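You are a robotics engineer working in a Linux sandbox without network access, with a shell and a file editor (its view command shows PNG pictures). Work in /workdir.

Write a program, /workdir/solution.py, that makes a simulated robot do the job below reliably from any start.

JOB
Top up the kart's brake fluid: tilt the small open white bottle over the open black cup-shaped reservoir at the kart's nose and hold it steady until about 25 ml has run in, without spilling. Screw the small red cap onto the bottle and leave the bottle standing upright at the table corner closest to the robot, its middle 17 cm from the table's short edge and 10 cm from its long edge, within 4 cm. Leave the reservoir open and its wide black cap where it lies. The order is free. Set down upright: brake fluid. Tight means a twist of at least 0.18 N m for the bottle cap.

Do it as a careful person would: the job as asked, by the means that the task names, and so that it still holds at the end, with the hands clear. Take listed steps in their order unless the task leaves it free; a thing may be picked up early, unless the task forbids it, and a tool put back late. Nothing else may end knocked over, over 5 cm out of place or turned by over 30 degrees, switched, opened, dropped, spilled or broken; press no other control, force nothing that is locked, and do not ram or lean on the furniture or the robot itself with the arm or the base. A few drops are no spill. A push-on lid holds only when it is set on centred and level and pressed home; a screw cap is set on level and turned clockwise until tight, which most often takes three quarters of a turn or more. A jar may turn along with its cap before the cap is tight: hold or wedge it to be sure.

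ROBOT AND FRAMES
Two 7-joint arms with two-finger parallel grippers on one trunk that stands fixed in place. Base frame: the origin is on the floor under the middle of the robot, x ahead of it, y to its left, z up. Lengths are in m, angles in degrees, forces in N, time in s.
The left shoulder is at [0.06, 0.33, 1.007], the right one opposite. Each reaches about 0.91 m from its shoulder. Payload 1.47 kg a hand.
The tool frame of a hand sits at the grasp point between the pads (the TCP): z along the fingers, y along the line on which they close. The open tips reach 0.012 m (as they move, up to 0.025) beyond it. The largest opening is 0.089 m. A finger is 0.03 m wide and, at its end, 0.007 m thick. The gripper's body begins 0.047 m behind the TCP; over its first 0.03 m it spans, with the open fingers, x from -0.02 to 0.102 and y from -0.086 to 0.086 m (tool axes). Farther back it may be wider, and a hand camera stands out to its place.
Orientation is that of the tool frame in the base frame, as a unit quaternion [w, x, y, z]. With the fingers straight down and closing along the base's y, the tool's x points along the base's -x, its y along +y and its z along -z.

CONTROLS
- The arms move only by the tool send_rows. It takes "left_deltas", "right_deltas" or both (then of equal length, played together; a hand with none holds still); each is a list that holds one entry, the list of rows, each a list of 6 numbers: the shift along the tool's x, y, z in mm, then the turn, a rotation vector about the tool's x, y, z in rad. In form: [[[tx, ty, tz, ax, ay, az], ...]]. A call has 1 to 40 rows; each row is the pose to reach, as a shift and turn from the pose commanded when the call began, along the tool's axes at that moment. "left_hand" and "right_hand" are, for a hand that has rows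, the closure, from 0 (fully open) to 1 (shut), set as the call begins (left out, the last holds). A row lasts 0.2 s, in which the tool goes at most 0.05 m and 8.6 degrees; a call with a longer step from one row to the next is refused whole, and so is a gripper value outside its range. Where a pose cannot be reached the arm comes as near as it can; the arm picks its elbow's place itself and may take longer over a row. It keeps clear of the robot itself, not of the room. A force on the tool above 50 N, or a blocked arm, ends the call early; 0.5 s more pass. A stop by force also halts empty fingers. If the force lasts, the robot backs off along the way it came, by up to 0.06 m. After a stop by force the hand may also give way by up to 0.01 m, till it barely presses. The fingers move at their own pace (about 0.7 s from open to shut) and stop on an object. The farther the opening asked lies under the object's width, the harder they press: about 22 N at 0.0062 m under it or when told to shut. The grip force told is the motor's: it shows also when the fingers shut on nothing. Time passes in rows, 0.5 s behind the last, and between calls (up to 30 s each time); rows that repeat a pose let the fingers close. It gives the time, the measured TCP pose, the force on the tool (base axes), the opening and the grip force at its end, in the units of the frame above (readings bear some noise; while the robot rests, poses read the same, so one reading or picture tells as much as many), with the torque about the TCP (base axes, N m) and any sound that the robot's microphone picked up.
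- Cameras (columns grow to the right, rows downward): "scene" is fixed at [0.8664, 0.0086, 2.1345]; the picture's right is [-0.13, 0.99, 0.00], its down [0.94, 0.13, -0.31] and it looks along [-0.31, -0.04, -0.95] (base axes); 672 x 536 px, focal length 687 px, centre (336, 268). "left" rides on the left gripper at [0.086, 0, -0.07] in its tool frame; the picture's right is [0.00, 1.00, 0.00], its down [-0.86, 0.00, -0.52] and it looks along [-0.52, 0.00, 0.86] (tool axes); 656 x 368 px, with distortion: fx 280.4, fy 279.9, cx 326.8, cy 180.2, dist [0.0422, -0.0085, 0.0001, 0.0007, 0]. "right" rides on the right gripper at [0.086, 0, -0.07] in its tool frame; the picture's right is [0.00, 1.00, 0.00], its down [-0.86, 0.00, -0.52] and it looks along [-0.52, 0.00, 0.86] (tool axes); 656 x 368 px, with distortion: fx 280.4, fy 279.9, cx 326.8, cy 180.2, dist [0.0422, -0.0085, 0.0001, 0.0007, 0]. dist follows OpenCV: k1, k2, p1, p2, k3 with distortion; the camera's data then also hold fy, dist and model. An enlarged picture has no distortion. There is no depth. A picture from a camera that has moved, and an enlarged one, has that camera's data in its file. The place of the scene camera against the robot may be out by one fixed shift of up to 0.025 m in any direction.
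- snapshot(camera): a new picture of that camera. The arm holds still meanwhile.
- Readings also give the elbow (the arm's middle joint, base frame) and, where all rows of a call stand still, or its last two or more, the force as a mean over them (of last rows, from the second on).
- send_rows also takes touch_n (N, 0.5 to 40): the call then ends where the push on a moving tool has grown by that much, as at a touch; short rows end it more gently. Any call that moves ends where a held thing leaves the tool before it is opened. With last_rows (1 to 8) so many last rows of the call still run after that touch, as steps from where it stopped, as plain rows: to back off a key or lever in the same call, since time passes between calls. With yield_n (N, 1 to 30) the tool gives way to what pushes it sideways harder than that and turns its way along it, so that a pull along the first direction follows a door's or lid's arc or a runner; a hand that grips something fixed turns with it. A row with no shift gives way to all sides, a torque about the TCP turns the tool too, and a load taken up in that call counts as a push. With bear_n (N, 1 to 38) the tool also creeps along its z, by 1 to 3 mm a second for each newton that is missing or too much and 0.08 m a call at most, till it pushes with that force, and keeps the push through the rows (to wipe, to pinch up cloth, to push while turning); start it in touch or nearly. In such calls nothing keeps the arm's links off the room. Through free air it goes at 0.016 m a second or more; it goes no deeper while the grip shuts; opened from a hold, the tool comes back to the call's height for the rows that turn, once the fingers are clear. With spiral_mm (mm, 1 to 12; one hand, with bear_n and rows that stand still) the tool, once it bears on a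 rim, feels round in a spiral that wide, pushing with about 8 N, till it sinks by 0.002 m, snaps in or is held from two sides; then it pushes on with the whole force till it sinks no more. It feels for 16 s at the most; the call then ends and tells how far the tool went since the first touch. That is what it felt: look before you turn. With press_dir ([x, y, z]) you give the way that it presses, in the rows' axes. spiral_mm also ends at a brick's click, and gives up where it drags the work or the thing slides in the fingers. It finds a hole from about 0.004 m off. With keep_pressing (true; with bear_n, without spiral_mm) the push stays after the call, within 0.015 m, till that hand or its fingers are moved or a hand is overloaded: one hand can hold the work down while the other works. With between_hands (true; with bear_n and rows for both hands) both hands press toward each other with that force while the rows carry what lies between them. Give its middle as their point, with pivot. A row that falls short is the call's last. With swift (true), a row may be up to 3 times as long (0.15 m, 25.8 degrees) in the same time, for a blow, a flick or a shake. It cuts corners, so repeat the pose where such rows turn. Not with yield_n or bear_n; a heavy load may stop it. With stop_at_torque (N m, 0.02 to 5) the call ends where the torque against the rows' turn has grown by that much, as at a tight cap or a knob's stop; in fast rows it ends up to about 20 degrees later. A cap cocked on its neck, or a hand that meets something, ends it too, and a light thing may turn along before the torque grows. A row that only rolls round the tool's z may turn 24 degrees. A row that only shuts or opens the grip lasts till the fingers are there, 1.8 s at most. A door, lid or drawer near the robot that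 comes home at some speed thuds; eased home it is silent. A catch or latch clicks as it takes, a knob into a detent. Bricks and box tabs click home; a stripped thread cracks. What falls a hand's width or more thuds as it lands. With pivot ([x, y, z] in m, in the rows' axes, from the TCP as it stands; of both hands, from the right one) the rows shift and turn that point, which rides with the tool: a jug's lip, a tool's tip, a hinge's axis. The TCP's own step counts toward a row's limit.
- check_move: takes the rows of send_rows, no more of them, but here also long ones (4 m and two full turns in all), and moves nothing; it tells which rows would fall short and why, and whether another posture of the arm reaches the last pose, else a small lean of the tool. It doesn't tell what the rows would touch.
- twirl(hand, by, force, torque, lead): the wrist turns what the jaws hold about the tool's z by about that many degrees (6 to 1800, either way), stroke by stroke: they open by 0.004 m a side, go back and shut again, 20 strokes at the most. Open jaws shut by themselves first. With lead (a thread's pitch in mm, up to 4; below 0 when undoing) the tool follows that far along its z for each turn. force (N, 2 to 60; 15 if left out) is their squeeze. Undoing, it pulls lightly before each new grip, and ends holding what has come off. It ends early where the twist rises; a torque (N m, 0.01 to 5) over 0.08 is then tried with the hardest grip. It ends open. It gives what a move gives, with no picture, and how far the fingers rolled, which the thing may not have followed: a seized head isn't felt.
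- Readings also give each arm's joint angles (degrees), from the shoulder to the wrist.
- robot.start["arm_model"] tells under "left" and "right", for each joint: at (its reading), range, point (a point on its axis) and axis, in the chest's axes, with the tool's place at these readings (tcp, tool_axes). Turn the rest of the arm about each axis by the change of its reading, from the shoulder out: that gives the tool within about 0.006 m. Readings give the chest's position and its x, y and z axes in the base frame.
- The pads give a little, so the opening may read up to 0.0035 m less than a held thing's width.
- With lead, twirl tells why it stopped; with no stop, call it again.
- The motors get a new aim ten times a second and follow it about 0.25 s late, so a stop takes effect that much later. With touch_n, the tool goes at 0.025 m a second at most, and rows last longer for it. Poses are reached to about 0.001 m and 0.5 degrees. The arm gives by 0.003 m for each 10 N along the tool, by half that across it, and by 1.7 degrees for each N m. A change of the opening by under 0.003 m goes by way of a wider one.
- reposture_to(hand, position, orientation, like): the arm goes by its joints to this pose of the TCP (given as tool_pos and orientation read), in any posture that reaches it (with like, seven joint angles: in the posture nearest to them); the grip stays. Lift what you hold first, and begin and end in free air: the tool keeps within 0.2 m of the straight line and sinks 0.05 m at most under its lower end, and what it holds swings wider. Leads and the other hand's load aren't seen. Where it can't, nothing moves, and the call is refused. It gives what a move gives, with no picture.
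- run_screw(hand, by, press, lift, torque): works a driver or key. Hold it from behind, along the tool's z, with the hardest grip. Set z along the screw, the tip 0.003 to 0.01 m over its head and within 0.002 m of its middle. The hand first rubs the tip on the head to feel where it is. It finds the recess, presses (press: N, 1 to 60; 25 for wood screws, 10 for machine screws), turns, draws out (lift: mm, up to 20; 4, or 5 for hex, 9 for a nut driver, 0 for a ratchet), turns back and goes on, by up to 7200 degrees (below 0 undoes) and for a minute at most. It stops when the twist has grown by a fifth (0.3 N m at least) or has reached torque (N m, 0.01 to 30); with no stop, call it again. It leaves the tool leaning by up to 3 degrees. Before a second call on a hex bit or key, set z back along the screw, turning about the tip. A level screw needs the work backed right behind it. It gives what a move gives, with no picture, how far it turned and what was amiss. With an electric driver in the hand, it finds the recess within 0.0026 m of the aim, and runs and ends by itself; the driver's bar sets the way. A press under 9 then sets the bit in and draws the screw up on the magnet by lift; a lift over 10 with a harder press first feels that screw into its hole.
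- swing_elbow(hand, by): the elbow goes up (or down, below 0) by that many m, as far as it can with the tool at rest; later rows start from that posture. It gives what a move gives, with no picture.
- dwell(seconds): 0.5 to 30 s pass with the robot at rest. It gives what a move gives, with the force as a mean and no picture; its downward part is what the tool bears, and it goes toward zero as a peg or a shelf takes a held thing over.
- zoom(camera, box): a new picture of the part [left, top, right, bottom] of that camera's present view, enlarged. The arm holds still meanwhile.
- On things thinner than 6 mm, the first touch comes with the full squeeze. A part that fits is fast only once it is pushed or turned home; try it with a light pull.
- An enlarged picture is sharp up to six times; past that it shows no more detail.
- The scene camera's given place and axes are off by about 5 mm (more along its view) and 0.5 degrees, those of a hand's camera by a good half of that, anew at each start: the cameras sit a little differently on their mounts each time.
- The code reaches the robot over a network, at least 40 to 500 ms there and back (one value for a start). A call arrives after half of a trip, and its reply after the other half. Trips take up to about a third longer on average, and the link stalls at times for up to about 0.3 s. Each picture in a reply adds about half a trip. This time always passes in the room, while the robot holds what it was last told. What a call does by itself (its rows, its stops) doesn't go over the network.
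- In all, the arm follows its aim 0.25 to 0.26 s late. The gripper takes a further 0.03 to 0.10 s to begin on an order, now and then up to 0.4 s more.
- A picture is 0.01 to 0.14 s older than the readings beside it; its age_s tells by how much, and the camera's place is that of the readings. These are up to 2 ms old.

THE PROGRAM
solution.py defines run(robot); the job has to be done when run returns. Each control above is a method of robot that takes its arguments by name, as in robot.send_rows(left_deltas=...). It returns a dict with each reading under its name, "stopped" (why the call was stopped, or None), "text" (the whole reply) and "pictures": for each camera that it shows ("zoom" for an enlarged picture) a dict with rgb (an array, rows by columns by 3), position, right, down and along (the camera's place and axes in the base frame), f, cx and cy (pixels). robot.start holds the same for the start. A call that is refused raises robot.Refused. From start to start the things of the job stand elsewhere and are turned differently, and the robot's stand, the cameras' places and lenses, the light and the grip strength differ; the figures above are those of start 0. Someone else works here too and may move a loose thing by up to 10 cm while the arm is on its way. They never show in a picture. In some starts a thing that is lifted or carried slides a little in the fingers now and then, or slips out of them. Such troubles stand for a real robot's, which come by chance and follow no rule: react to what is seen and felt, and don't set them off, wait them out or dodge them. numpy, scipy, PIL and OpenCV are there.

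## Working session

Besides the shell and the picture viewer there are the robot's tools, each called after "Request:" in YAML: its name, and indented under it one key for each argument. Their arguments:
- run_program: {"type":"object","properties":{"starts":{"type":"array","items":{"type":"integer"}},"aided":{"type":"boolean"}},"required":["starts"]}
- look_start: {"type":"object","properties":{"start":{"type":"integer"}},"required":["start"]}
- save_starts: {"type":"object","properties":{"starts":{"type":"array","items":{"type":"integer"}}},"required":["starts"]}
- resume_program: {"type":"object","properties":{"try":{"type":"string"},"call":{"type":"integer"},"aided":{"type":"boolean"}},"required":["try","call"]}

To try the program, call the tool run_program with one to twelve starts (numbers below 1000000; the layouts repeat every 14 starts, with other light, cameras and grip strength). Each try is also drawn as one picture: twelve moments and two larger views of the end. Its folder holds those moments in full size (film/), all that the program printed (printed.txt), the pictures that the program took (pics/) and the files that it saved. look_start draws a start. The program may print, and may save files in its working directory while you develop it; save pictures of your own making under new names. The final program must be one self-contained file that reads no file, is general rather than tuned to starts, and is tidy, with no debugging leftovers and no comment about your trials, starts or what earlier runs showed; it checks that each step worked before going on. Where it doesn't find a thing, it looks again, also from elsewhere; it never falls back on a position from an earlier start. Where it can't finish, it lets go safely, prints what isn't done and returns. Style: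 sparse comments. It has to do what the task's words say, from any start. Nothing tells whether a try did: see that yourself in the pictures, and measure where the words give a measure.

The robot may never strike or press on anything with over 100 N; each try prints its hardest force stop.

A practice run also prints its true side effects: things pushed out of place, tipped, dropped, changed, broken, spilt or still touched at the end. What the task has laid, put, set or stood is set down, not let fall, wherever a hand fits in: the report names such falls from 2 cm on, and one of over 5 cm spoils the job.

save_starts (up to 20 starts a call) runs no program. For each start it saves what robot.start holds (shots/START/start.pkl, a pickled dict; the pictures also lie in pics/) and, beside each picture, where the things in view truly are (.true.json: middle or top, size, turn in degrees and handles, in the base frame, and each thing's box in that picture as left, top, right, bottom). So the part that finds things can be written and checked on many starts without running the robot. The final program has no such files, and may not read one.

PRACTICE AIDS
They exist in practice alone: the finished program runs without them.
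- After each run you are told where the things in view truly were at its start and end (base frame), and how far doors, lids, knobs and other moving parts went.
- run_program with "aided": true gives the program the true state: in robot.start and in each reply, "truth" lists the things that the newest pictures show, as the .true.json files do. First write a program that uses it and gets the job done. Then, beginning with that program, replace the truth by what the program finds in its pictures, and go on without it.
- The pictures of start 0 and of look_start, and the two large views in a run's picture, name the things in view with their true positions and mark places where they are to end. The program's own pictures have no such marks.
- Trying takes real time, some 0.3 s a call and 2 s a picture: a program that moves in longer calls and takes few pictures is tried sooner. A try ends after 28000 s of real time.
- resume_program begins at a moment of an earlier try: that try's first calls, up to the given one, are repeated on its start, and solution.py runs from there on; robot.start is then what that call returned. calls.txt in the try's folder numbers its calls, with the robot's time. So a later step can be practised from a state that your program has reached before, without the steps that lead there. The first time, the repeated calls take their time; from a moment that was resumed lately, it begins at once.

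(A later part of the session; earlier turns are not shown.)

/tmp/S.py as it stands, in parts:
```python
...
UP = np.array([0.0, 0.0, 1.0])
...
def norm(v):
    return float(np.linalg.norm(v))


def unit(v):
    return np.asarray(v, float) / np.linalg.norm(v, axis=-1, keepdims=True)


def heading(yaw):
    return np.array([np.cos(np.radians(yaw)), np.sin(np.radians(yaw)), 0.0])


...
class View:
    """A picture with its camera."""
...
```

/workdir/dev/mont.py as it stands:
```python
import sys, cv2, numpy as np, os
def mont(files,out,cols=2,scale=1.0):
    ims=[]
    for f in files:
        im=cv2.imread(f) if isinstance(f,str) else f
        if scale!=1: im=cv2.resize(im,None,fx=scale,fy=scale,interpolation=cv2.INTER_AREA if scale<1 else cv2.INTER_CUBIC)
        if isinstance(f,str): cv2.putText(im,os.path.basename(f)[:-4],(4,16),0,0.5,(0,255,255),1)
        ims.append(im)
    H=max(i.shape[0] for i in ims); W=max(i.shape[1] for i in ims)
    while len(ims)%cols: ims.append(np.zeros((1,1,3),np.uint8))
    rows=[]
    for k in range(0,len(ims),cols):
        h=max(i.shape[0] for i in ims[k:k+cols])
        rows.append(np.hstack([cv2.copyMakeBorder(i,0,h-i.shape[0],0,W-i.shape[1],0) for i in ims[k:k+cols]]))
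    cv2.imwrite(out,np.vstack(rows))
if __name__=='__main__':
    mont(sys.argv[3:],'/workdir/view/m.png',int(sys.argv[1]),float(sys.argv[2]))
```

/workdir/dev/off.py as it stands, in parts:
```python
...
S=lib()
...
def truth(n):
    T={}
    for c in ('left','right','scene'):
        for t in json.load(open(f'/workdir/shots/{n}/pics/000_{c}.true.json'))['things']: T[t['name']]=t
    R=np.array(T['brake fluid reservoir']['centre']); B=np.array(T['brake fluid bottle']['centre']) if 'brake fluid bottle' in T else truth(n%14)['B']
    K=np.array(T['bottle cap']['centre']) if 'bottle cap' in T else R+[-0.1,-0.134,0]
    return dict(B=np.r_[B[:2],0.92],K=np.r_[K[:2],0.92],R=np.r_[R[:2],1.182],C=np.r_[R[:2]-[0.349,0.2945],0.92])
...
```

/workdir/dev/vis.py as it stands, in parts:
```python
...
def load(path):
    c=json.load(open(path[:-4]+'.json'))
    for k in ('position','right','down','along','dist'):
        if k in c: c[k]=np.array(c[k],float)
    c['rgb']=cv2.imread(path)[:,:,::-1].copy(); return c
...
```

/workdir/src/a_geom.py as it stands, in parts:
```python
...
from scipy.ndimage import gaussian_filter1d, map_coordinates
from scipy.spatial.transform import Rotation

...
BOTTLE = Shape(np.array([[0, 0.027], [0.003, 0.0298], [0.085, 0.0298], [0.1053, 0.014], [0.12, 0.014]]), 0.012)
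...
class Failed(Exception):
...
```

View /workdir/view/m.png

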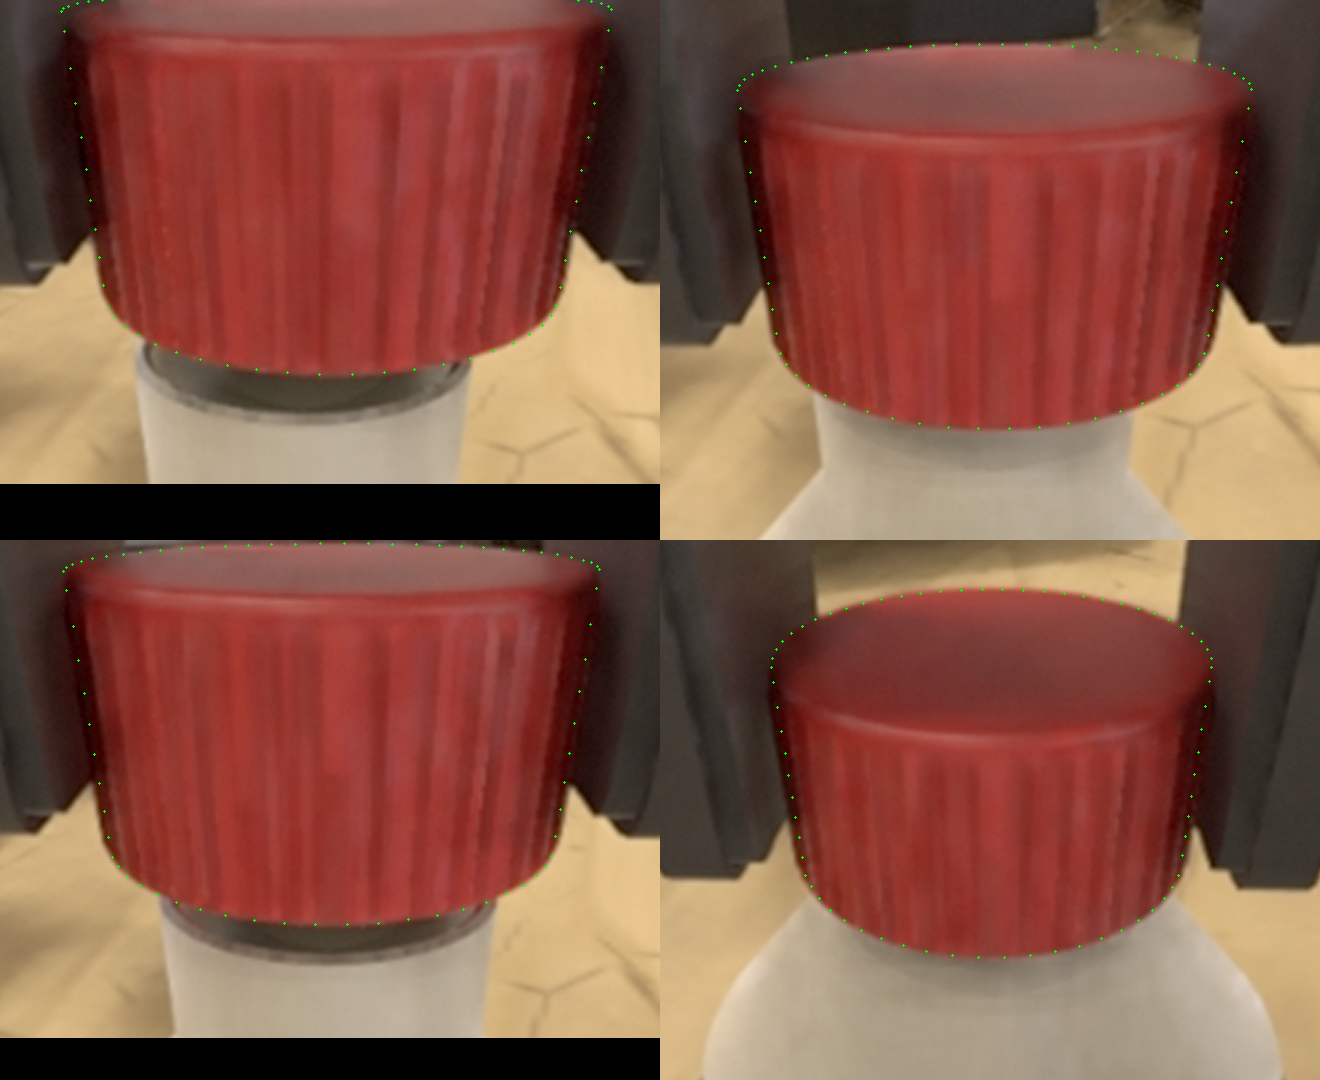

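```bash
cd /workdir; cat > src/c_arm.py <<'E'

def side_grip(yaw, pitch=5):
    """Fingers nearly level and pointing along yaw, the camera on top."""
    z = heading(yaw) * np.cos(np.radians(pitch)) - UP * np.sin(np.radians(pitch))
    y = heading(yaw - 90)
    return np.array([np.cross(y, z), y, z]).T


def top_grip(yaw, lean=0):
    """Fingers down, the camera looking towards yaw; with lean, the fingers point that way too."""
    return side_grip(yaw, 90 - lean)


class Chain:
    """The arm's joints, as robot.start gives them."""

    def __init__(self, model, chest):
        self.zero, self.limits = np.array(model["at"]), np.array(model["range"])
        self.points, self.axes = np.array(model["point"]) + chest, unit(model["axis"])
        self.tcp, self.tool = np.array(model["tcp"]) + chest, np.array(model["tool_axes"]).T

    def pose(self, joints):
        R, shift, points, axes = np.eye(3), np.zeros(3), [], []
        turns = Rotation.from_rotvec(self.axes * np.radians(joints - self.zero)[:, None]).as_matrix()
        for point, axis, r in zip(self.points, self.axes, turns):
            points.append(R @ point + shift)
            axes.append(R @ axis)
            shift, R = shift + R @ (point - r @ point), R @ r
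        return R @ self.tcp + shift, R @ self.tool, np.array(points), np.array(axes)

    def solve(self, p, R, joints):
        joints = np.array(joints, float)
        for _ in range(100):
            tcp, tool, points, axes = self.pose(joints)
            error = np.r_[p - tcp, 0.3 * Rotation.from_matrix(R @ tool.T).as_rotvec()]
            if norm(error) < 3e-4:
                return joints
            jacobian = np.vstack([np.cross(axes, tcp - points).T, 0.3 * axes.T])
            change = jacobian.T @ np.linalg.solve(jacobian @ jacobian.T + 1e-4 * np.eye(6), error)
            joints = np.clip(joints + np.degrees(change / max(1, np.abs(change).max() / 0.3)), *self.limits.T)
        return None

E
cd dev; cat > t7.py <<'E'
from off import *
u,w=S.heading(-45),S.heading(45)
for n in range(14):
    T=truth(n); f=lambda p:np.array([(p-T['C'])@u,(p-T['C'])@w]).round(3)
    print(n,'C',T['C'][:2],'B',T['B'][:2],f(T['B']),'K',T['K'][:2],round(np.hypot(*(T['K'][:2]-[0.06,-0.33])),3),'R',T['R'][:2],round(np.hypot(*(T['R'][:2]-[0.06,-0.33])),3))
CL=np.array([[x,y,z] for x in (-0.04,0.04) for y in (-0.086,0.086) for z in (-0.15,-0.047)]+[[0.116,y,z] for y in (-0.02,0.02) for z in (-0.1,-0.06)]+[[0,y,0.025] for y in (-0.05,0.05)])
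def chk(n,side,q0,p,R,seed):
    st=pickle.load(open(f'/workdir/shots/{n}/start.pkl','rb')); ch=S.Chain(st['arm_model'][side],np.array(st['chest position']))
    if q0 is None: q0=np.array(st[side+'_joint angles'])
    q1=ch.solve(np.array(p),R,seed)
    if q1 is None: return None,None
    P=np.vstack([ (lambda a:a[0]+CL@a[1].T)(ch.pose(q)) for q in np.linspace(q0,q1,30)])
    T=truth(n)
    return q1,(P.min(0).round(2),P.max(0).round(2),round(np.linalg.norm(P-T['R'],axis=1).min(),3),np.abs(q1-q0).max().round())
seen=set()
for n in range(80):
    st=pickle.load(open(f'/workdir/shots/{n}/start.pkl','rb'))
    key=tuple(np.round(np.array(st['left_joint angles']+st['right_joint angles'])/40))
    if key in seen: continue
    seen.add(key)
    q,r=chk(n,'left',None,[0.38,0.1,1.2],S.side_grip(-20),[20,-10,30,135,-140,38,140]); print(n,'L',np.round(st['left_joint angles']),q.round(),r)
    q,r=chk(n,'right',None,[0.42,-0.36,1.32],S.side_grip(50,21),[-7,19,56,91,18,15,-36]); print(n,'  R',np.round(st['right_joint angles']),q.round(),r)
q2,r=chk(0,'right',q,[0.42,-0.33,1.2],S.top_grip(-30),[20,-3,10,90,0,93,-135]); print(q2.round(),r)
E
python3 t7.py; grep -h "right to" ../runs/005_start0/printed.txt ../runs/006_start0/printed.txt | cut -c1-190; cat ../runs/005_start0/calls.txt | head -40 | cut -c1-120
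```

```text
0 C [ 0.281  -0.0685] B [ 0.556 -0.091] [0.21  0.179] K [0.53  0.092] 0.632 R [0.63  0.226] 0.796
1 C [ 0.281  -0.1395] B [ 0.601 -0.116] [0.21  0.243] K [0.53  0.021] 0.587 R [0.63  0.155] 0.748
2 C [ 0.246  -0.1745] B [ 0.543 -0.141] [0.186 0.234] K [ 0.495 -0.014] 0.538 R [0.595 0.12 ] 0.699
3 C [ 0.246  -0.1745] B [ 0.56 -0.12] [0.183 0.261] K [ 0.495 -0.014] 0.538 R [0.595 0.12 ] 0.699
4 C [ 0.246  -0.1745] B [ 0.571 -0.197] [0.246 0.214] K [ 0.495 -0.014] 0.538 R [0.595 0.12 ] 0.699
5 C [ 0.281  -0.1395] B [ 0.429 -0.1  ] [0.077 0.133] K [0.53  0.021] 0.587 R [0.63  0.155] 0.748
6 C [ 0.316  -0.1745] B [ 0.545 -0.117] [0.121 0.203] K [ 0.565 -0.014] 0.596 R [0.665 0.12 ] 0.754
7 C [ 0.316  -0.1745] B [ 0.614 -0.112] [0.167 0.255] K [ 0.565 -0.014] 0.596 R [0.665 0.12 ] 0.754
8 C [ 0.281  -0.1395] B [ 0.583 -0.124] [0.203 0.225] K [0.53  0.021] 0.587 R [0.63  0.155] 0.748
9 C [ 0.352  -0.1395] B [ 0.716 -0.116] [0.241 0.274] K [0.601 0.021] 0.645 R [0.701 0.155] 0.804
10 C [ 0.281  -0.2105] B [ 0.45  -0.154] [0.08  0.159] K [ 0.53 -0.05] 0.547 R [0.63  0.084] 0.704
11 C [ 0.281  -0.1395] B [ 0.451 -0.01 ] [0.029 0.212] K [0.53  0.021] 0.587 R [0.63  0.155] 0.748
12 C [ 0.281  -0.1395] B [ 0.479 -0.035] [0.066 0.214] K [0.53  0.021] 0.587 R [0.63  0.155] 0.748
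13 C [ 0.281  -0.1395] B [ 0.588 -0.126] [0.208 0.227] K [0.53  0.021] 0.587 R [0.63  0.155] 0.748
0 L [  83.  -29.  -53.   84.  -25.  113. -156.] [   9.  -56.   15.  147. -124.   -4.  137.] (array([0.21, 0.03, 1.16]), array([0.57, 0.45, 1.53]), np.float64(0.158), np.float64(293.0))
0   R [-67. -42.  30.  99.  22. 118. 148.] [-32. -32.  -8. 115.  65.  92. -83.] (array([ 0.21, -0.53,  1.2 ]), array([ 0.47, -0.24,  1.46]), np.float64(0.547), np.float64(231.0))
1 L [-66. -42.  30.  99.  22. 118. 148.] [   9.  -56.   15.  147. -124.   -4.  136.] (array([0.21, 0.03, 1.16]), array([0.48, 0.51, 1.49]), np.float64(0.197), np.float64(146.0))
1   R [-62. -41.  29.  99.  20. 116. 150.] [-32. -32.  -8. 115.  65.  92. -83.] (array([ 0.21, -0.53,  1.2 ]), array([ 0.47, -0.24,  1.46]), np.float64(0.487), np.float64(234.0))
2 L [  99.  -57.  -32.   96.  -36.  131. -125.] [   9.  -56.   15.  147. -124.   -4.  137.] (array([0.21, 0.03, 1.16]), array([0.46, 0.43, 1.56]), np.float64(0.176), np.float64(262.0))
2   R [-62. -41.  29.  99.  20. 116. 150.] [-32. -33.  -8. 115.  65.  92. -83.] (array([ 0.21, -0.53,  1.2 ]), array([ 0.47, -0.24,  1.46]), np.float64(0.44), np.float64(234.0))
4 L [  75.  -46.  -32.   98.  -26.  120. -142.] [   9.  -56.   15.  147. -124.   -4.  137.] (array([0.21, 0.03, 1.16]), array([0.48, 0.43, 1.52]), np.float64(0.176), np.float64(279.0))
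4   R [  52.    3.  -22.   24.    2.  153. -148.] [-32. -32.  -8. 115.  65.  92. -83.] (array([ 0.13, -0.53,  1.3 ]), array([ 0.47, -0.12,  1.54]), np.float64(0.419), np.float64(91.0))
11 L [-58. -40.  28.  99.  19. 116. 152.] [   9.  -56.   15.  147. -124.   -4.  136.] (array([0.21, 0.03, 1.16]), array([0.48, 0.5 , 1.49]), np.float64(0.197), np.float64(143.0))
11   R [  52.  -38.  -26.  100.  -17.  114. -156.] [-32. -32.  -8. 115.  65.  92. -83.] (array([ 0.2 , -0.53,  1.19]), array([ 0.47, -0.22,  1.46]), np.float64(0.478), np.float64(84.0))
17 L [  96.  -38.  -53.   82.  -34.  118. -147.] [   9.  -56.   15.  147. -124.   -4.  137.] (array([0.21, 0.03, 1.16]), array([0.56, 0.44, 1.55]), np.float64(0.176), np.float64(284.0))
17   R [-52. -38.  26. 100.  17. 114. 156.] [-32. -32.  -8. 115.  65.  92. -83.] (array([ 0.21, -0.53,  1.2 ]), array([ 0.48, -0.24,  1.46]), np.float64(0.44), np.float64(239.0))
26 L [ 106.  -46.  -50.   81.  -42.  125. -140.] [   9.  -56.   15.  147. -124.   -4.  136.] (array([0.21, 0.03, 1.16]), array([0.55, 0.44, 1.57]), np.float64(0.2), np.float64(276.0))
26   R [-62. -41.  29.  99.  20. 116. 150.] [-32. -32.  -8. 115.  65.  92. -83.] (array([ 0.21, -0.53,  1.2 ]), array([ 0.47, -0.24,  1.46]), np.float64(0.487), np.float64(234.0))
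46 L [  75.  -46.  -32.   98.  -26.  120. -142.] [   9.  -56.   15.  147. -124.   -4.  137.] (array([0.21, 0.03, 1.16]), array([0.48, 0.43, 1.52]), np.float64(0.176), np.float64(279.0))
46   R [  30.    1.    3.   25.   -0.  153. -146.] [-32. -32.  -8. 115.  65.  92. -83.] (array([ 0.13, -0.53,  1.3 ]), array([ 0.47, -0.11,  1.54]), np.float64(0.401), np.float64(90.0))
51 L [-83. -29.  52.  84.  25. 113. 156.] [   9.  -56.   15.  147. -124.   -4.  137.] (array([0.21, 0.03, 1.16]), array([0.51, 0.47, 1.49]), np.float64(0.26), np.float64(149.0))
51   R [  52.  -38.  -26.  100.  -17.  114. -156.] [-32. -32.  -8. 115.  65.  92. -83.] (array([ 0.2 , -0.53,  1.19]), array([ 0.47, -0.22,  1.46]), np.float64(0.516), np.float64(84.0))
23 t 68.0 right to [ 0.4003 -0.2656  1.2379] err [-0.   0.4 -0.4] [-0.11  0.12  0.26] q [-55.0, -38.3, 30.3, 100.7, 34.1, 103.7, 94.9] el [-0.0011, -0.1952, 1.2659] F [0.3, 0.4, 1.0] op 0.08
24 t 70.1 right to [ 0.4498 -0.1857  1.2643] err [ 0.1 -0.4 -0. ] [-0.22 -0.09  0.12] q [-49.5, -36.3, 32.1, 102.1, 48.8, 92.1, 39.8] el [-0.0089, -0.2054, 1.2687] F [0.6, -0.2, -0.6] op 0.0
25 t 72.2 right to [ 0.4761 -0.1091  1.302 ] err [ 0.   0.5 -0.4] [0.03 0.3  0.29] q [-37.6, -31.9, 31.8, 103.9, 60.3, 77.9, -12.7] el [-0.018, -0.2379, 1.2794] F [0.5, -0.2, 0.3] op 0.0887 
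26 t 74.2 right to [ 0.4873 -0.048   1.3399] err [ 0.2  0.4 -0.2] [-0.08 -0.05 -0.07] q [-28.2, -29.0, 32.3, 105.9, 73.2, 64.4, -66.5] el [-0.0186, -0.2582, 1.2855] F [0.1, 0.3, -0.1] op 0.0
27 t 77.6 right to [0.5873 0.152  1.2399] err [0.4 0.3 0.5] [-0.08 -0.05 -0.07] q [-7.8, 19.2, 57.3, 90.7, 14.9, 15.5, -34.0] el [0.1861, -0.3024, 1.2745] F [0.3, -0.4, -0.7] op 0.0887 0.1
1 t 79.9 right to [0.5667 0.0902 1.3121] err [0.5 0.5 0.7] [0.08 0.03 0.34] q [-39.0, 12.6, 82.2, 90.2, 34.5, 28.5, -51.3] el [0.1476, -0.3318, 1.2911] F [0.9, -0.6, 0.9] op 0.0887 0.0
1 1.9 s reposture_to
2 3.9 s reposture_to
3 5.9 s reposture_to
4 7.9 s reposture_to
5 9.9 s reposture_to
6 11.9 s reposture_to
7 13.7 s send_rows
8 15.8 s send_rows
9 16.1 s snapshot
10 17.8 s send_rows
11 19.6 s send_rows
12 19.9 s snapshot
13 22.0 s send_rows
14 22.3 s snapshot
15 23.6 s send_rows
16 25.4 s send_rows
17 56.2 s dwell
18 56.5 s snapshot
19 59.1 s send_rows
20 61.3 s send_rows
21 65.5 s send_rows
22 65.8 s snapshot
23 68.0 s reposture_to
24 70.1 s reposture_to
25 72.2 s reposture_to
26 74.2 s reposture_to
27 77.6 s send_rows
28 77.9 s snapshot
29 78.4 s zoom
30 78.8 s snapshot
31 109.8 s dwellTraceback (most recent call last):
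  File "/workdir/dev/t7.py", line 23, in <module>
    q2,r=chk(0,'right',q,[0.42,-0.33,1.2],S.top_grip(-30),[20,-3,10,90,0,93,-135]); print(q2.round(),r)
                                                                                          ^^^^^^^^
AttributeError: 'NoneType' object has no attribute 'round'
```

```bash
cd /workdir; sed -i 's/return side_grip(yaw, 90 - lean)/return side_grip(yaw + 180, 90 + lean)/' src/c_arm.py; for r in 005 006 007 008; do echo == $r; grep -h "left to\|right to" runs/${r}_start0/printed.txt | sed -E 's/err.*\] q/q/; s/ F .*//' | cut -c1-150 | awk 'NR<=22'; done
```

```text
== 005
1 t 1.9 left to [0.4873 0.3496 1.2574] q [73.2, -29.6, -40.6, 93.1, -43.7, 97.3, -104.7] el [0.0616, 0.4468, 1.2828]
2 t 3.9 left to [0.5219 0.3347 1.3161] q [61.8, -29.6, -27.8, 102.4, -61.6, 81.2, -54.3] el [0.0337, 0.4305, 1.2851]
3 t 5.9 left to [0.5297 0.268  1.3698] q [51.3, -29.9, -15.4, 111.7, -80.0, 65.3, -3.3] el [0.0054, 0.4174, 1.2849]
4 t 7.9 left to [0.5121 0.16   1.3732] q [38.7, -30.1, -1.6, 120.9, -98.0, 48.6, 47.8] el [-0.0173, 0.3953, 1.2897]
5 t 9.9 left to [0.4766 0.0523 1.2969] q [30.3, -30.4, 9.5, 130.2, -117.2, 33.9, 98.7] el [-0.0332, 0.374, 1.2852]
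6 t 11.9 left to [0.43 0.   1.15] q [18.6, -30.8, 23.0, 139.4, -135.3, 17.7, 149.9] el [-0.0483, 0.3459, 1.282]
7 t 13.7 left to [ 0.4432 -0.05    1.078 ] q [18.1, -15.2, 34.7, 138.9, -125.8, 39.0, 145.9] el [0.0154, 0.3124, 1.3008]
8 t 15.8 left to [ 0.4432 -0.05    0.978 ] q [19.6, 0.6, 38.2, 143.9, -134.0, 58.3, 154.8] el [0.0926, 0.2834, 1.3001]
10 t 17.8 left to [ 0.4996 -0.0705  0.978 ] q [17.5, 9.8, 35.4, 134.2, -139.8, 57.3, 151.9] el [0.1397, 0.2745, 1.2897]
11 t 19.6 left to [ 0.556 -0.091  0.978] q [14.6, 19.4, 35.0, 123.1, -144.3, 55.3, 147.9] el [0.1848, 0.2662, 1.2721]
13 t 22.0 left to [ 0.556 -0.091  0.978] q [14.6, 19.4, 35.0, 123.2, -144.4, 55.3, 147.9] el [0.1848, 0.2662, 1.2721]
15 t 23.6 left to [ 0.556 -0.091  0.988] q [14.3, 18.2, 35.2, 122.9, -143.6, 54.0, 147.3] el [0.1781, 0.2691, 1.2718]
16 t 25.4 left to [ 0.4996 -0.0705  0.998 ] q [14.7, 7.1, 37.8, 133.5, -138.4, 54.2, 150.5] el [0.1274, 0.2768, 1.2888]
19 t 59.1 left to [ 0.5  -0.05  1.15] q [13.8, -10.2, 35.7, 125.4, -109.2, 40.8, 126.2] el [0.0427, 0.3031, 1.3009]
20 t 61.3 left to [0.5  0.   1.28] q [13.8, -21.4, 27.1, 119.0, -86.4, 32.7, 100.4] el [-0.007, 0.3213, 1.3006]
21 t 65.5 left to [0.56  0.326 1.28 ] q [1.5, -30.7, -1.8, 128.5, -100.0, 15.4, 100.8] el [-0.0456, 0.3331, 1.2864]
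23 t 68.0 right to [ 0.4003 -0.2656  1.2379] q [-55.0, -38.3, 30.3, 100.7, 34.1, 103.7, 94.9] el [-0.0011, -0.1952, 1.2659]
24 t 70.1 right to [ 0.4498 -0.1857  1.2643] q [-49.5, -36.3, 32.1, 102.1, 48.8, 92.1, 39.8] el [-0.0089, -0.2054, 1.2687]
25 t 72.2 right to [ 0.4761 -0.1091  1.302 ] q [-37.6, -31.9, 31.8, 103.9, 60.3, 77.9, -12.7] el [-0.018, -0.2379, 1.2794]
26 t 74.2 right to [ 0.4873 -0.048   1.3399] q [-28.2, -29.0, 32.3, 105.9, 73.2, 64.4, -66.5] el [-0.0186, -0.2582, 1.2855]
27 t 77.6 right to [0.5873 0.152  1.2399] q [-7.8, 19.2, 57.3, 90.7, 14.9, 15.5, -34.0] el [0.1861, -0.3024, 1.2745]
== 006
1 t 79.9 right to [0.5667 0.0902 1.3121] q [-39.0, 12.6, 82.2, 90.2, 34.5, 28.5, -51.3] el [0.1476, -0.3318, 1.2911]
2 t 82.3 left to [0.6168 0.2754 1.2322] q [1.0, -18.5, 8.6, 123.9, -108.1, 28.1, 85.0] el [0.0169, 0.3213, 1.2981]
10 t 150.5 left to [0.6124 0.2917 1.2044] q [-1.4, -18.8, 10.5, 128.2, -116.4, 31.2, 67.1] el [0.0171, 0.3184, 1.3024]
15 t 169.4 left to [0.6121 0.2927 1.2046] q [-1.7, -18.8, 10.8, 128.1, -116.4, 31.4, 64.0] el [0.0171, 0.3184, 1.3024]
18 t 187.2 left to [0.6119 0.2935 1.2054] q [-2.1, -18.9, 10.9, 128.1, -116.8, 31.2, 61.0] el [0.0138, 0.3172, 1.2994]
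21 t 205.3 left to [0.6117 0.2941 1.205 ] q [-2.2, -18.9, 11.4, 128.5, -117.5, 32.0, 59.4] el [0.0138, 0.3172, 1.2994]
24 t 223.2 left to [0.6116 0.2946 1.2046] q [-2.5, -18.9, 11.7, 128.5, -117.7, 32.1, 56.5] el [0.0161, 0.3146, 1.298]
27 t 241.1 left to [0.6115 0.295  1.2043] q [-2.8, -18.9, 11.9, 128.7, -118.2, 32.3, 54.2] el [0.0161, 0.3146, 1.298]
30 t 259.0 left to [0.6115 0.2951 1.2052] q [-3.1, -18.9, 12.2, 128.6, -118.1, 32.3, 51.1] el [0.0129, 0.3163, 1.2997]
33 t 277.0 left to [0.6115 0.2951 1.2061] q [-3.4, -18.9, 12.3, 128.5, -118.3, 32.2, 48.3] el [0.0129, 0.3163, 1.2997]
38 t 295.8 left to [0.6115 0.2949 1.207 ] q [-3.6, -18.9, 12.8, 128.6, -119.0, 32.9, 46.0] el [0.0114, 0.3152, 1.3001]
== 007
1 t 26.3 left to [ 0.472 -0.118  0.99 ] q [15.8, 10.2, 39.6, 132.1, -147.1, 52.6, 153.9] el [0.1365, 0.2731, 1.2859]
2 t 29.3 left to [ 0.472 -0.118  0.972] q [16.0, 11.5, 39.5, 132.6, -147.7, 54.2, 154.2] el [0.1444, 0.2699, 1.2882]
3 t 30.7 left to [ 0.4716 -0.1168  0.9783] q [16.1, 11.4, 39.6, 132.7, -147.6, 54.3, 154.2] el [0.1444, 0.2699, 1.2882]
4 t 32.5 left to [ 0.3854 -0.068   0.978 ] q [19.0, -6.8, 43.3, 149.3, -139.6, 53.3, 161.9] el [0.0504, 0.2952, 1.3021]
5 t 35.3 left to [ 0.3854 -0.068   1.178 ] q [14.2, -30.7, 33.0, 132.7, -123.6, 13.7, 142.2] el [-0.0561, 0.3302, 1.2805]
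6 t 40.5 left to [0.42 0.35 1.2 ] q [-11.4, -59.7, -3.8, 152.2, -126.7, -4.2, 123.3] el [-0.1645, 0.2902, 1.1978]
7 t 44.1 right to [ 0.45 -0.1   1.2 ] q [-90.0, -47.2, 62.9, 72.1, 50.1, 121.8, 175.4] el [0.1104, -0.1304, 1.2246]
8 t 46.0 right to [0.53  0.092 1.098] q [-109.0, -69.5, 42.4, 65.1, 87.4, 140.7, 175.4] el [0.1771, -0.0972, 1.1477]
10 t 48.5 right to [0.53  0.092 0.988] q [-100.4, -87.1, 45.0, 89.3, 86.6, 135.0, 167.7] el [0.1511, -0.0477, 1.0589]
13 t 52.0 right to [0.53  0.092 0.948] q [-98.0, -92.7, 46.9, 95.5, 88.5, 133.2, 166.9] el [0.1389, -0.0429, 1.0275]
14 t 53.4 right to [0.53  0.092 0.948] q [-98.0, -92.7, 46.9, 95.6, 88.5, 133.2, 166.9] el [0.1389, -0.0429, 1.0275]
16 t 56.2 right to [0.53  0.092 1.118] q [-109.3, -68.7, 42.9, 64.2, 86.9, 140.5, 175.2] el [0.1774, -0.0983, 1.1507]
18 t 61.7 right to [ 0.42 -0.3   1.15] q [-126.1, -60.0, 38.1, 94.0, 44.3, 130.0, 107.0] el [0.2254, -0.1603, 1.1911]
19 t 67.0 left to [ 0.3854 -0.068   1.178 ] q [15.1, -30.8, 32.3, 133.1, -123.3, 13.6, 141.5] el [-0.0547, 0.3312, 1.2823]
20 t 69.8 left to [ 0.3854 -0.068   0.978 ] q [20.8, -7.4, 41.2, 149.5, -140.1, 52.5, 161.9] el [0.049, 0.2978, 1.3029]
21 t 72.2 left to [ 0.471 -0.117  0.972] q [17.9, 11.7, 37.4, 132.8, -148.8, 54.0, 155.1] el [0.1453, 0.2695, 1.2849]
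22 t 74.1 left to [ 0.471 -0.117  0.972] q [17.8, 11.7, 37.4, 132.7, -148.8, 54.0, 155.2] el [0.1453, 0.2695, 1.2849]
24 t 77.9 right to [ 0.471 -0.117  1.15 ] q [-105.4, -62.3, 40.6, 86.7, 52.8, 134.0, 94.0] el [0.1561, -0.1067, 1.1796]
27 t 80.5 right to [ 0.471 -0.117  1.075] q [-102.0, -74.1, 42.0, 103.6, 55.5, 128.9, 89.5] el [0.1512, -0.0715, 1.1256]
== 008
1 t 43.1 right to [ 0.3534 -0.3229  1.2313] q [-37.7, -31.5, 20.5, 98.7, 14.4, 109.0, 50.2] el [-0.015, -0.2451, 1.2818]
2 t 46.1 right to [ 0.405  -0.2852  1.203 ] q [-11.0, -21.3, 11.1, 98.7, 7.7, 100.7, -48.7] el [0.0045, -0.3088, 1.2976]
3 t 49.0 right to [ 0.45 -0.2   1.15] q [14.2, -10.8, 3.7, 98.3, 0.6, 92.7, -147.3] el [0.0569, -0.3291, 1.3061]
4 t 51.7 right to [0.49 0.05 1.09] q [29.6, 22.2, 16.8, 68.7, -6.3, 90.2, -119.9] el [0.1889, -0.2387, 1.2584]
5 t 53.6 right to [0.53  0.092 1.008] q [32.0, 34.8, 16.3, 63.0, -9.3, 83.6, -118.4] el [0.2299, -0.2053, 1.2206]
8 t 56.4 right to [0.53  0.092 0.948] q [30.6, 34.5, 16.4, 73.4, -9.6, 73.7, -118.0] el [0.2288, -0.2117, 1.2221]
9 t 57.8 right to [0.53  0.092 0.948] q [30.6, 34.4, 16.5, 73.5, -9.6, 73.6, -118.0] el [0.2288, -0.2117, 1.2221]
11 t 60.4 right to [0.5  0.06 1.05] q [28.5, 23.8, 18.1, 73.1, -7.3, 84.4, -119.2] el [0.1963, -0.2372, 1.2551]
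12 t 63.0 right to [ 0.47 -0.1   1.13] q [18.9, -0.8, 10.1, 91.1, 0.1, 89.4, -91.0] el [0.0998, -0.3042, 1.3028]
13 t 66.2 right to [ 0.52 -0.27  1.13] q [7.5, -1.5, 0.0, 91.9, -0.1, 89.5, -52.5] el [0.1027, -0.3228, 1.3002]
14 t 69.8 left to [ 0.3844 -0.067   1.172 ] q [16.1, -30.4, 32.3, 134.0, -122.3, 15.2, 140.7] el [-0.0541, 0.3351, 1.2817]
15 t 72.0 left to [ 0.3844 -0.067   0.972 ] q [19.4, -6.2, 43.3, 149.7, -139.0, 54.1, 161.4] el [0.0545, 0.2935, 1.3026]
16 t 74.4 left to [ 0.471 -0.117  0.972] q [16.4, 11.9, 39.1, 132.8, -147.8, 54.5, 154.2] el [0.1461, 0.271, 1.2849]
17 t 76.3 left to [ 0.471 -0.117  0.972] q [16.4, 11.8, 39.1, 132.9, -147.8, 54.4, 154.2] el [0.1479, 0.2689, 1.2836]
19 t 79.4 right to [ 0.471 -0.117  1.12 ] q [16.7, -2.0, 10.5, 93.6, 0.2, 88.3, -32.9] el [0.0976, -0.3092, 1.3011]
21 t 81.2 right to [ 0.471 -0.117  1.075] q [16.6, -3.1, 10.5, 102.6, 0.4, 80.3, -33.1] el [0.092, -0.3131, 1.3029]
```

```bash
cd /workdir; sed -i 's/from scipy.spatial.transform import Rotation/from scipy.spatial.transform import Rotation, Slerp/' src/a_geom.py
cat >> src/c_arm.py <<'E'

def rotation_between(a, b):
    return float(np.degrees(Rotation.from_matrix(a.T @ b).magnitude()))


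def glide(poses, step, spin):
    """Poses at most step (m) and spin (degrees) apart along the given ones, easing in and out."""
    lengths = [max(norm(b[0] - a[0]) / step, rotation_between(a[1], b[1]) / spin, 1e-6) for a, b in zip(poses, poses[1:])]
    marks = np.r_[0, np.cumsum(lengths)]
    speeds = np.array([1 / 3])
    while speeds.sum() < marks[-1]:
        k = np.arange(1, len(speeds) + 2)
        speeds = np.minimum(1, np.minimum(k, k[::-1]) / 3)
    at = np.minimum(np.cumsum(speeds) / speeds.sum() * marks[-1], marks[-1])
    places = np.array([np.interp(at, marks, c) for c in np.transpose([p for p, _ in poses])]).T
    return list(zip(places, Slerp(marks, Rotation.from_matrix([R for _, R in poses]))(at).as_matrix()))


class Link:
    """The robot and its newest readings."""

    def __init__(self, robot):
        self.robot, self.readings = robot, dict(robot.start)

    def call(self, name, **arguments):
        try:
            reply = getattr(self.robot, name)(**arguments)
        except self.robot.Refused as why:
            raise Failed(f"{name} was refused: {why}") from why
        self.readings.update(reply)
        return reply

    def look(self, camera):
        return View(self.call("snapshot", camera=camera)["pictures"][camera])

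    def zoom(self, camera, box):
        return View(self.call("zoom", camera=camera, box=box)["pictures"]["zoom"])


class Arm:
    def __init__(self, link, side):
        self.link, self.side = link, side
        self.chain = Chain(link.readings["arm_model"][side], link.readings["chest position"])
        self.shoulder = self.chain.points[0]

    def read(self, name):
        return np.array(self.link.readings[f"{self.side}_{name}"], float)

    @property
    def place(self):
        return self.read("tool_pos")

    @property
    def axes(self):
        return Rotation.from_quat(np.roll(self.read("orientation"), -1)).as_matrix()

    def holds(self, width):
        return self.read("grip_force") > 5 and abs(self.read("opening") - width) < 0.007

    def send(self, rows, closure=None, **options):
        """True if the call ended at the touch or the twist that it was told to feel for."""
        if closure is not None:
            options[f"{self.side}_hand"] = closure
        options[f"{self.side}_deltas"] = [np.asarray(rows, float).tolist()]
        stopped = self.link.call("send_rows", **options)["stopped"]
        if stopped and not {"touch_n", "stop_at_torque"} & set(options):
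            raise Failed(f"the {self.side} arm was stopped: {stopped}")
        return bool(stopped)

    def move(self, *poses, step=0.045, spin=7, short=0.01, **options):
        """Goes through the poses; fails if it ends more than short from the last."""
        path = glide([(self.place, self.axes), *poses], step, spin)
        for part in np.array_split(np.arange(len(path)), -(-len(path) // 36)):
            p0, R0 = self.place, self.axes
            rows = [np.r_[(path[k][0] - p0) @ R0 * 1000, Rotation.from_matrix(R0.T @ path[k][1]).as_rotvec()] for k in part]
            if self.send(rows, **options):
                return True
            p, R = path[part[-1]]
            if norm(self.place - p) > short or rotation_between(self.axes, R) > 400 * short:
                raise Failed(f"the {self.side} arm does not reach {p.round(2)}")
        return False

    def shift(self, by, **options):
        return self.move((self.place + by, self.axes), **options)

    def roll(self, degrees, spin=23, sink=0.0, **options):
        parts = np.linspace(0, 1, int(np.ceil(abs(degrees) / spin)) + 1)[1:]
        return self.send(np.outer(parts, [0, 0, sink * 1000, 0, 0, np.radians(degrees)]), **options)

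    def grip(self, closure):
        self.send(np.zeros((1, 6)), closure)

    def take_posture(self, p, R, like):
        """Goes to the pose in the posture nearest to like, by steps that keep the way short."""
        start, end = self.read("joint angles"), self.chain.solve(p, R, like)
        if end is None:
            raise Failed(f"no posture of the {self.side} arm reaches {p.round(2)}")
        for joints in np.linspace(start, end, int(np.abs(end - start).max() / 80) + 2)[1:]:
            place, axes = self.chain.pose(joints)[:2]
            orientation = np.roll(Rotation.from_matrix(axes).as_quat(), 1)
            reply = self.link.call("reposture_to", hand=self.side, position=place.tolist(),
                                   orientation=orientation.tolist(), like=joints.tolist())
            if reply["stopped"]:
                raise Failed(f"the {self.side} arm was stopped: {reply['stopped']}")
        if np.abs(self.read("joint angles") - end).max() > 60:
            raise Failed(f"the {self.side} arm is not in the posture it needs")

E
cd dev; cat > t8.py <<'E'
from off import *
exec(open('t7.py').read().split("for n in range(14):")[0]); src=open('t7.py').read(); exec(src[src.index('CL='):src.index('seen=')])
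seen=set()
for n in range(80):
    st=pickle.load(open(f'/workdir/shots/{n}/start.pkl','rb'))
    key=tuple(np.round(np.array(st['left_joint angles'])/40))
    if key in seen: continue
    seen.add(key)
    q,r=chk(n,'left',None,[0.44,0.04,1.2],S.side_grip(0),[14,-21,27,125,-100,33,115]); print(n,'L',np.round(st['left_joint angles']),q.round(),r)
q,r=chk(0,'right',None,[0.42,-0.36,1.32],S.side_grip(50,21),[-40,-30,10,110,65,80,-70]); print(q.round(),r)
q2,r=chk(0,'right',q,[0.42,-0.3,1.2],S.top_grip(-30),[10,-12,3,100,0,95,-140]); print(q2.round(),r)
# capacity
k=np.arange(-0.03,0.0301,0.001); x,y,z=np.meshgrid(k,k,np.arange(0.0025,0.12,0.001))
ins=np.hypot(x,y)<np.interp(z,*S.BOTTLE.profile.T)-0.002; x,z=x[ins],z[ins]
for a in (0,30,40,50,55,60,65,70,73,76,79,82,85,88,90,95):
    s,c=np.sin(np.radians(a)),np.cos(np.radians(a)); print(a,((z-0.12)*c-(x-0.012)*s<0).sum()*1e-3,end=' | ')
E
python3 t8.py
```

```text
0 L [  83.  -29.  -53.   84.  -25.  113. -156.] [ 18. -34.  29. 138. -87.  39. 111.] (array([ 0.29, -0.05,  1.16]), array([0.54, 0.42, 1.46]), np.float64(0.145), np.float64(267.0))
1 L [-66. -42.  30.  99.  22. 118. 148.] [ 18. -34.  29. 138. -87.  39. 111.] (array([ 0.21, -0.05,  1.16]), array([0.53, 0.46, 1.41]), np.float64(0.127), np.float64(109.0))
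2 L [  99.  -57.  -32.   96.  -36.  131. -125.] [ 18. -34.  29. 138. -87.  39. 111.] (array([ 0.2 , -0.05,  1.16]), array([0.46, 0.42, 1.5 ]), np.float64(0.135), np.float64(236.0))
11 L [-58. -40.  28.  99.  19. 116. 152.] [ 18. -34.  29. 138. -87.  39. 111.] (array([ 0.21, -0.05,  1.16]), array([0.53, 0.45, 1.4 ]), np.float64(0.126), np.float64(106.0))
26 L [ 106.  -46.  -50.   81.  -42.  125. -140.] [ 18. -34.  29. 138. -87.  39. 111.] (array([ 0.26, -0.05,  1.16]), array([0.51, 0.42, 1.52]), np.float64(0.178), np.float64(251.0))
[-38. -32.  -5. 115.  67.  95. -84.] (array([ 0.21, -0.53,  1.2 ]), array([ 0.47, -0.24,  1.46]), np.float64(0.547), np.float64(232.0))
[   7.  -17.   -2.   95.   -0.  101. -145.] (array([ 0.25, -0.53,  1.17]), array([ 0.5 , -0.21,  1.46]), np.float64(0.481), np.float64(67.0))
0 234.228 | 30 231.169 | 40 229.28 | 50 221.972 | 55 215.70600000000002 | 60 207.06300000000002 | 65 194.773 | 70 176.154 | 73 159.82500000000002 | 76 141.434 | 79 121.605 | 82 101.839 | 85 82.33200000000001 | 88 63.339 | 90 53.866 | 95 24.672 | 
```

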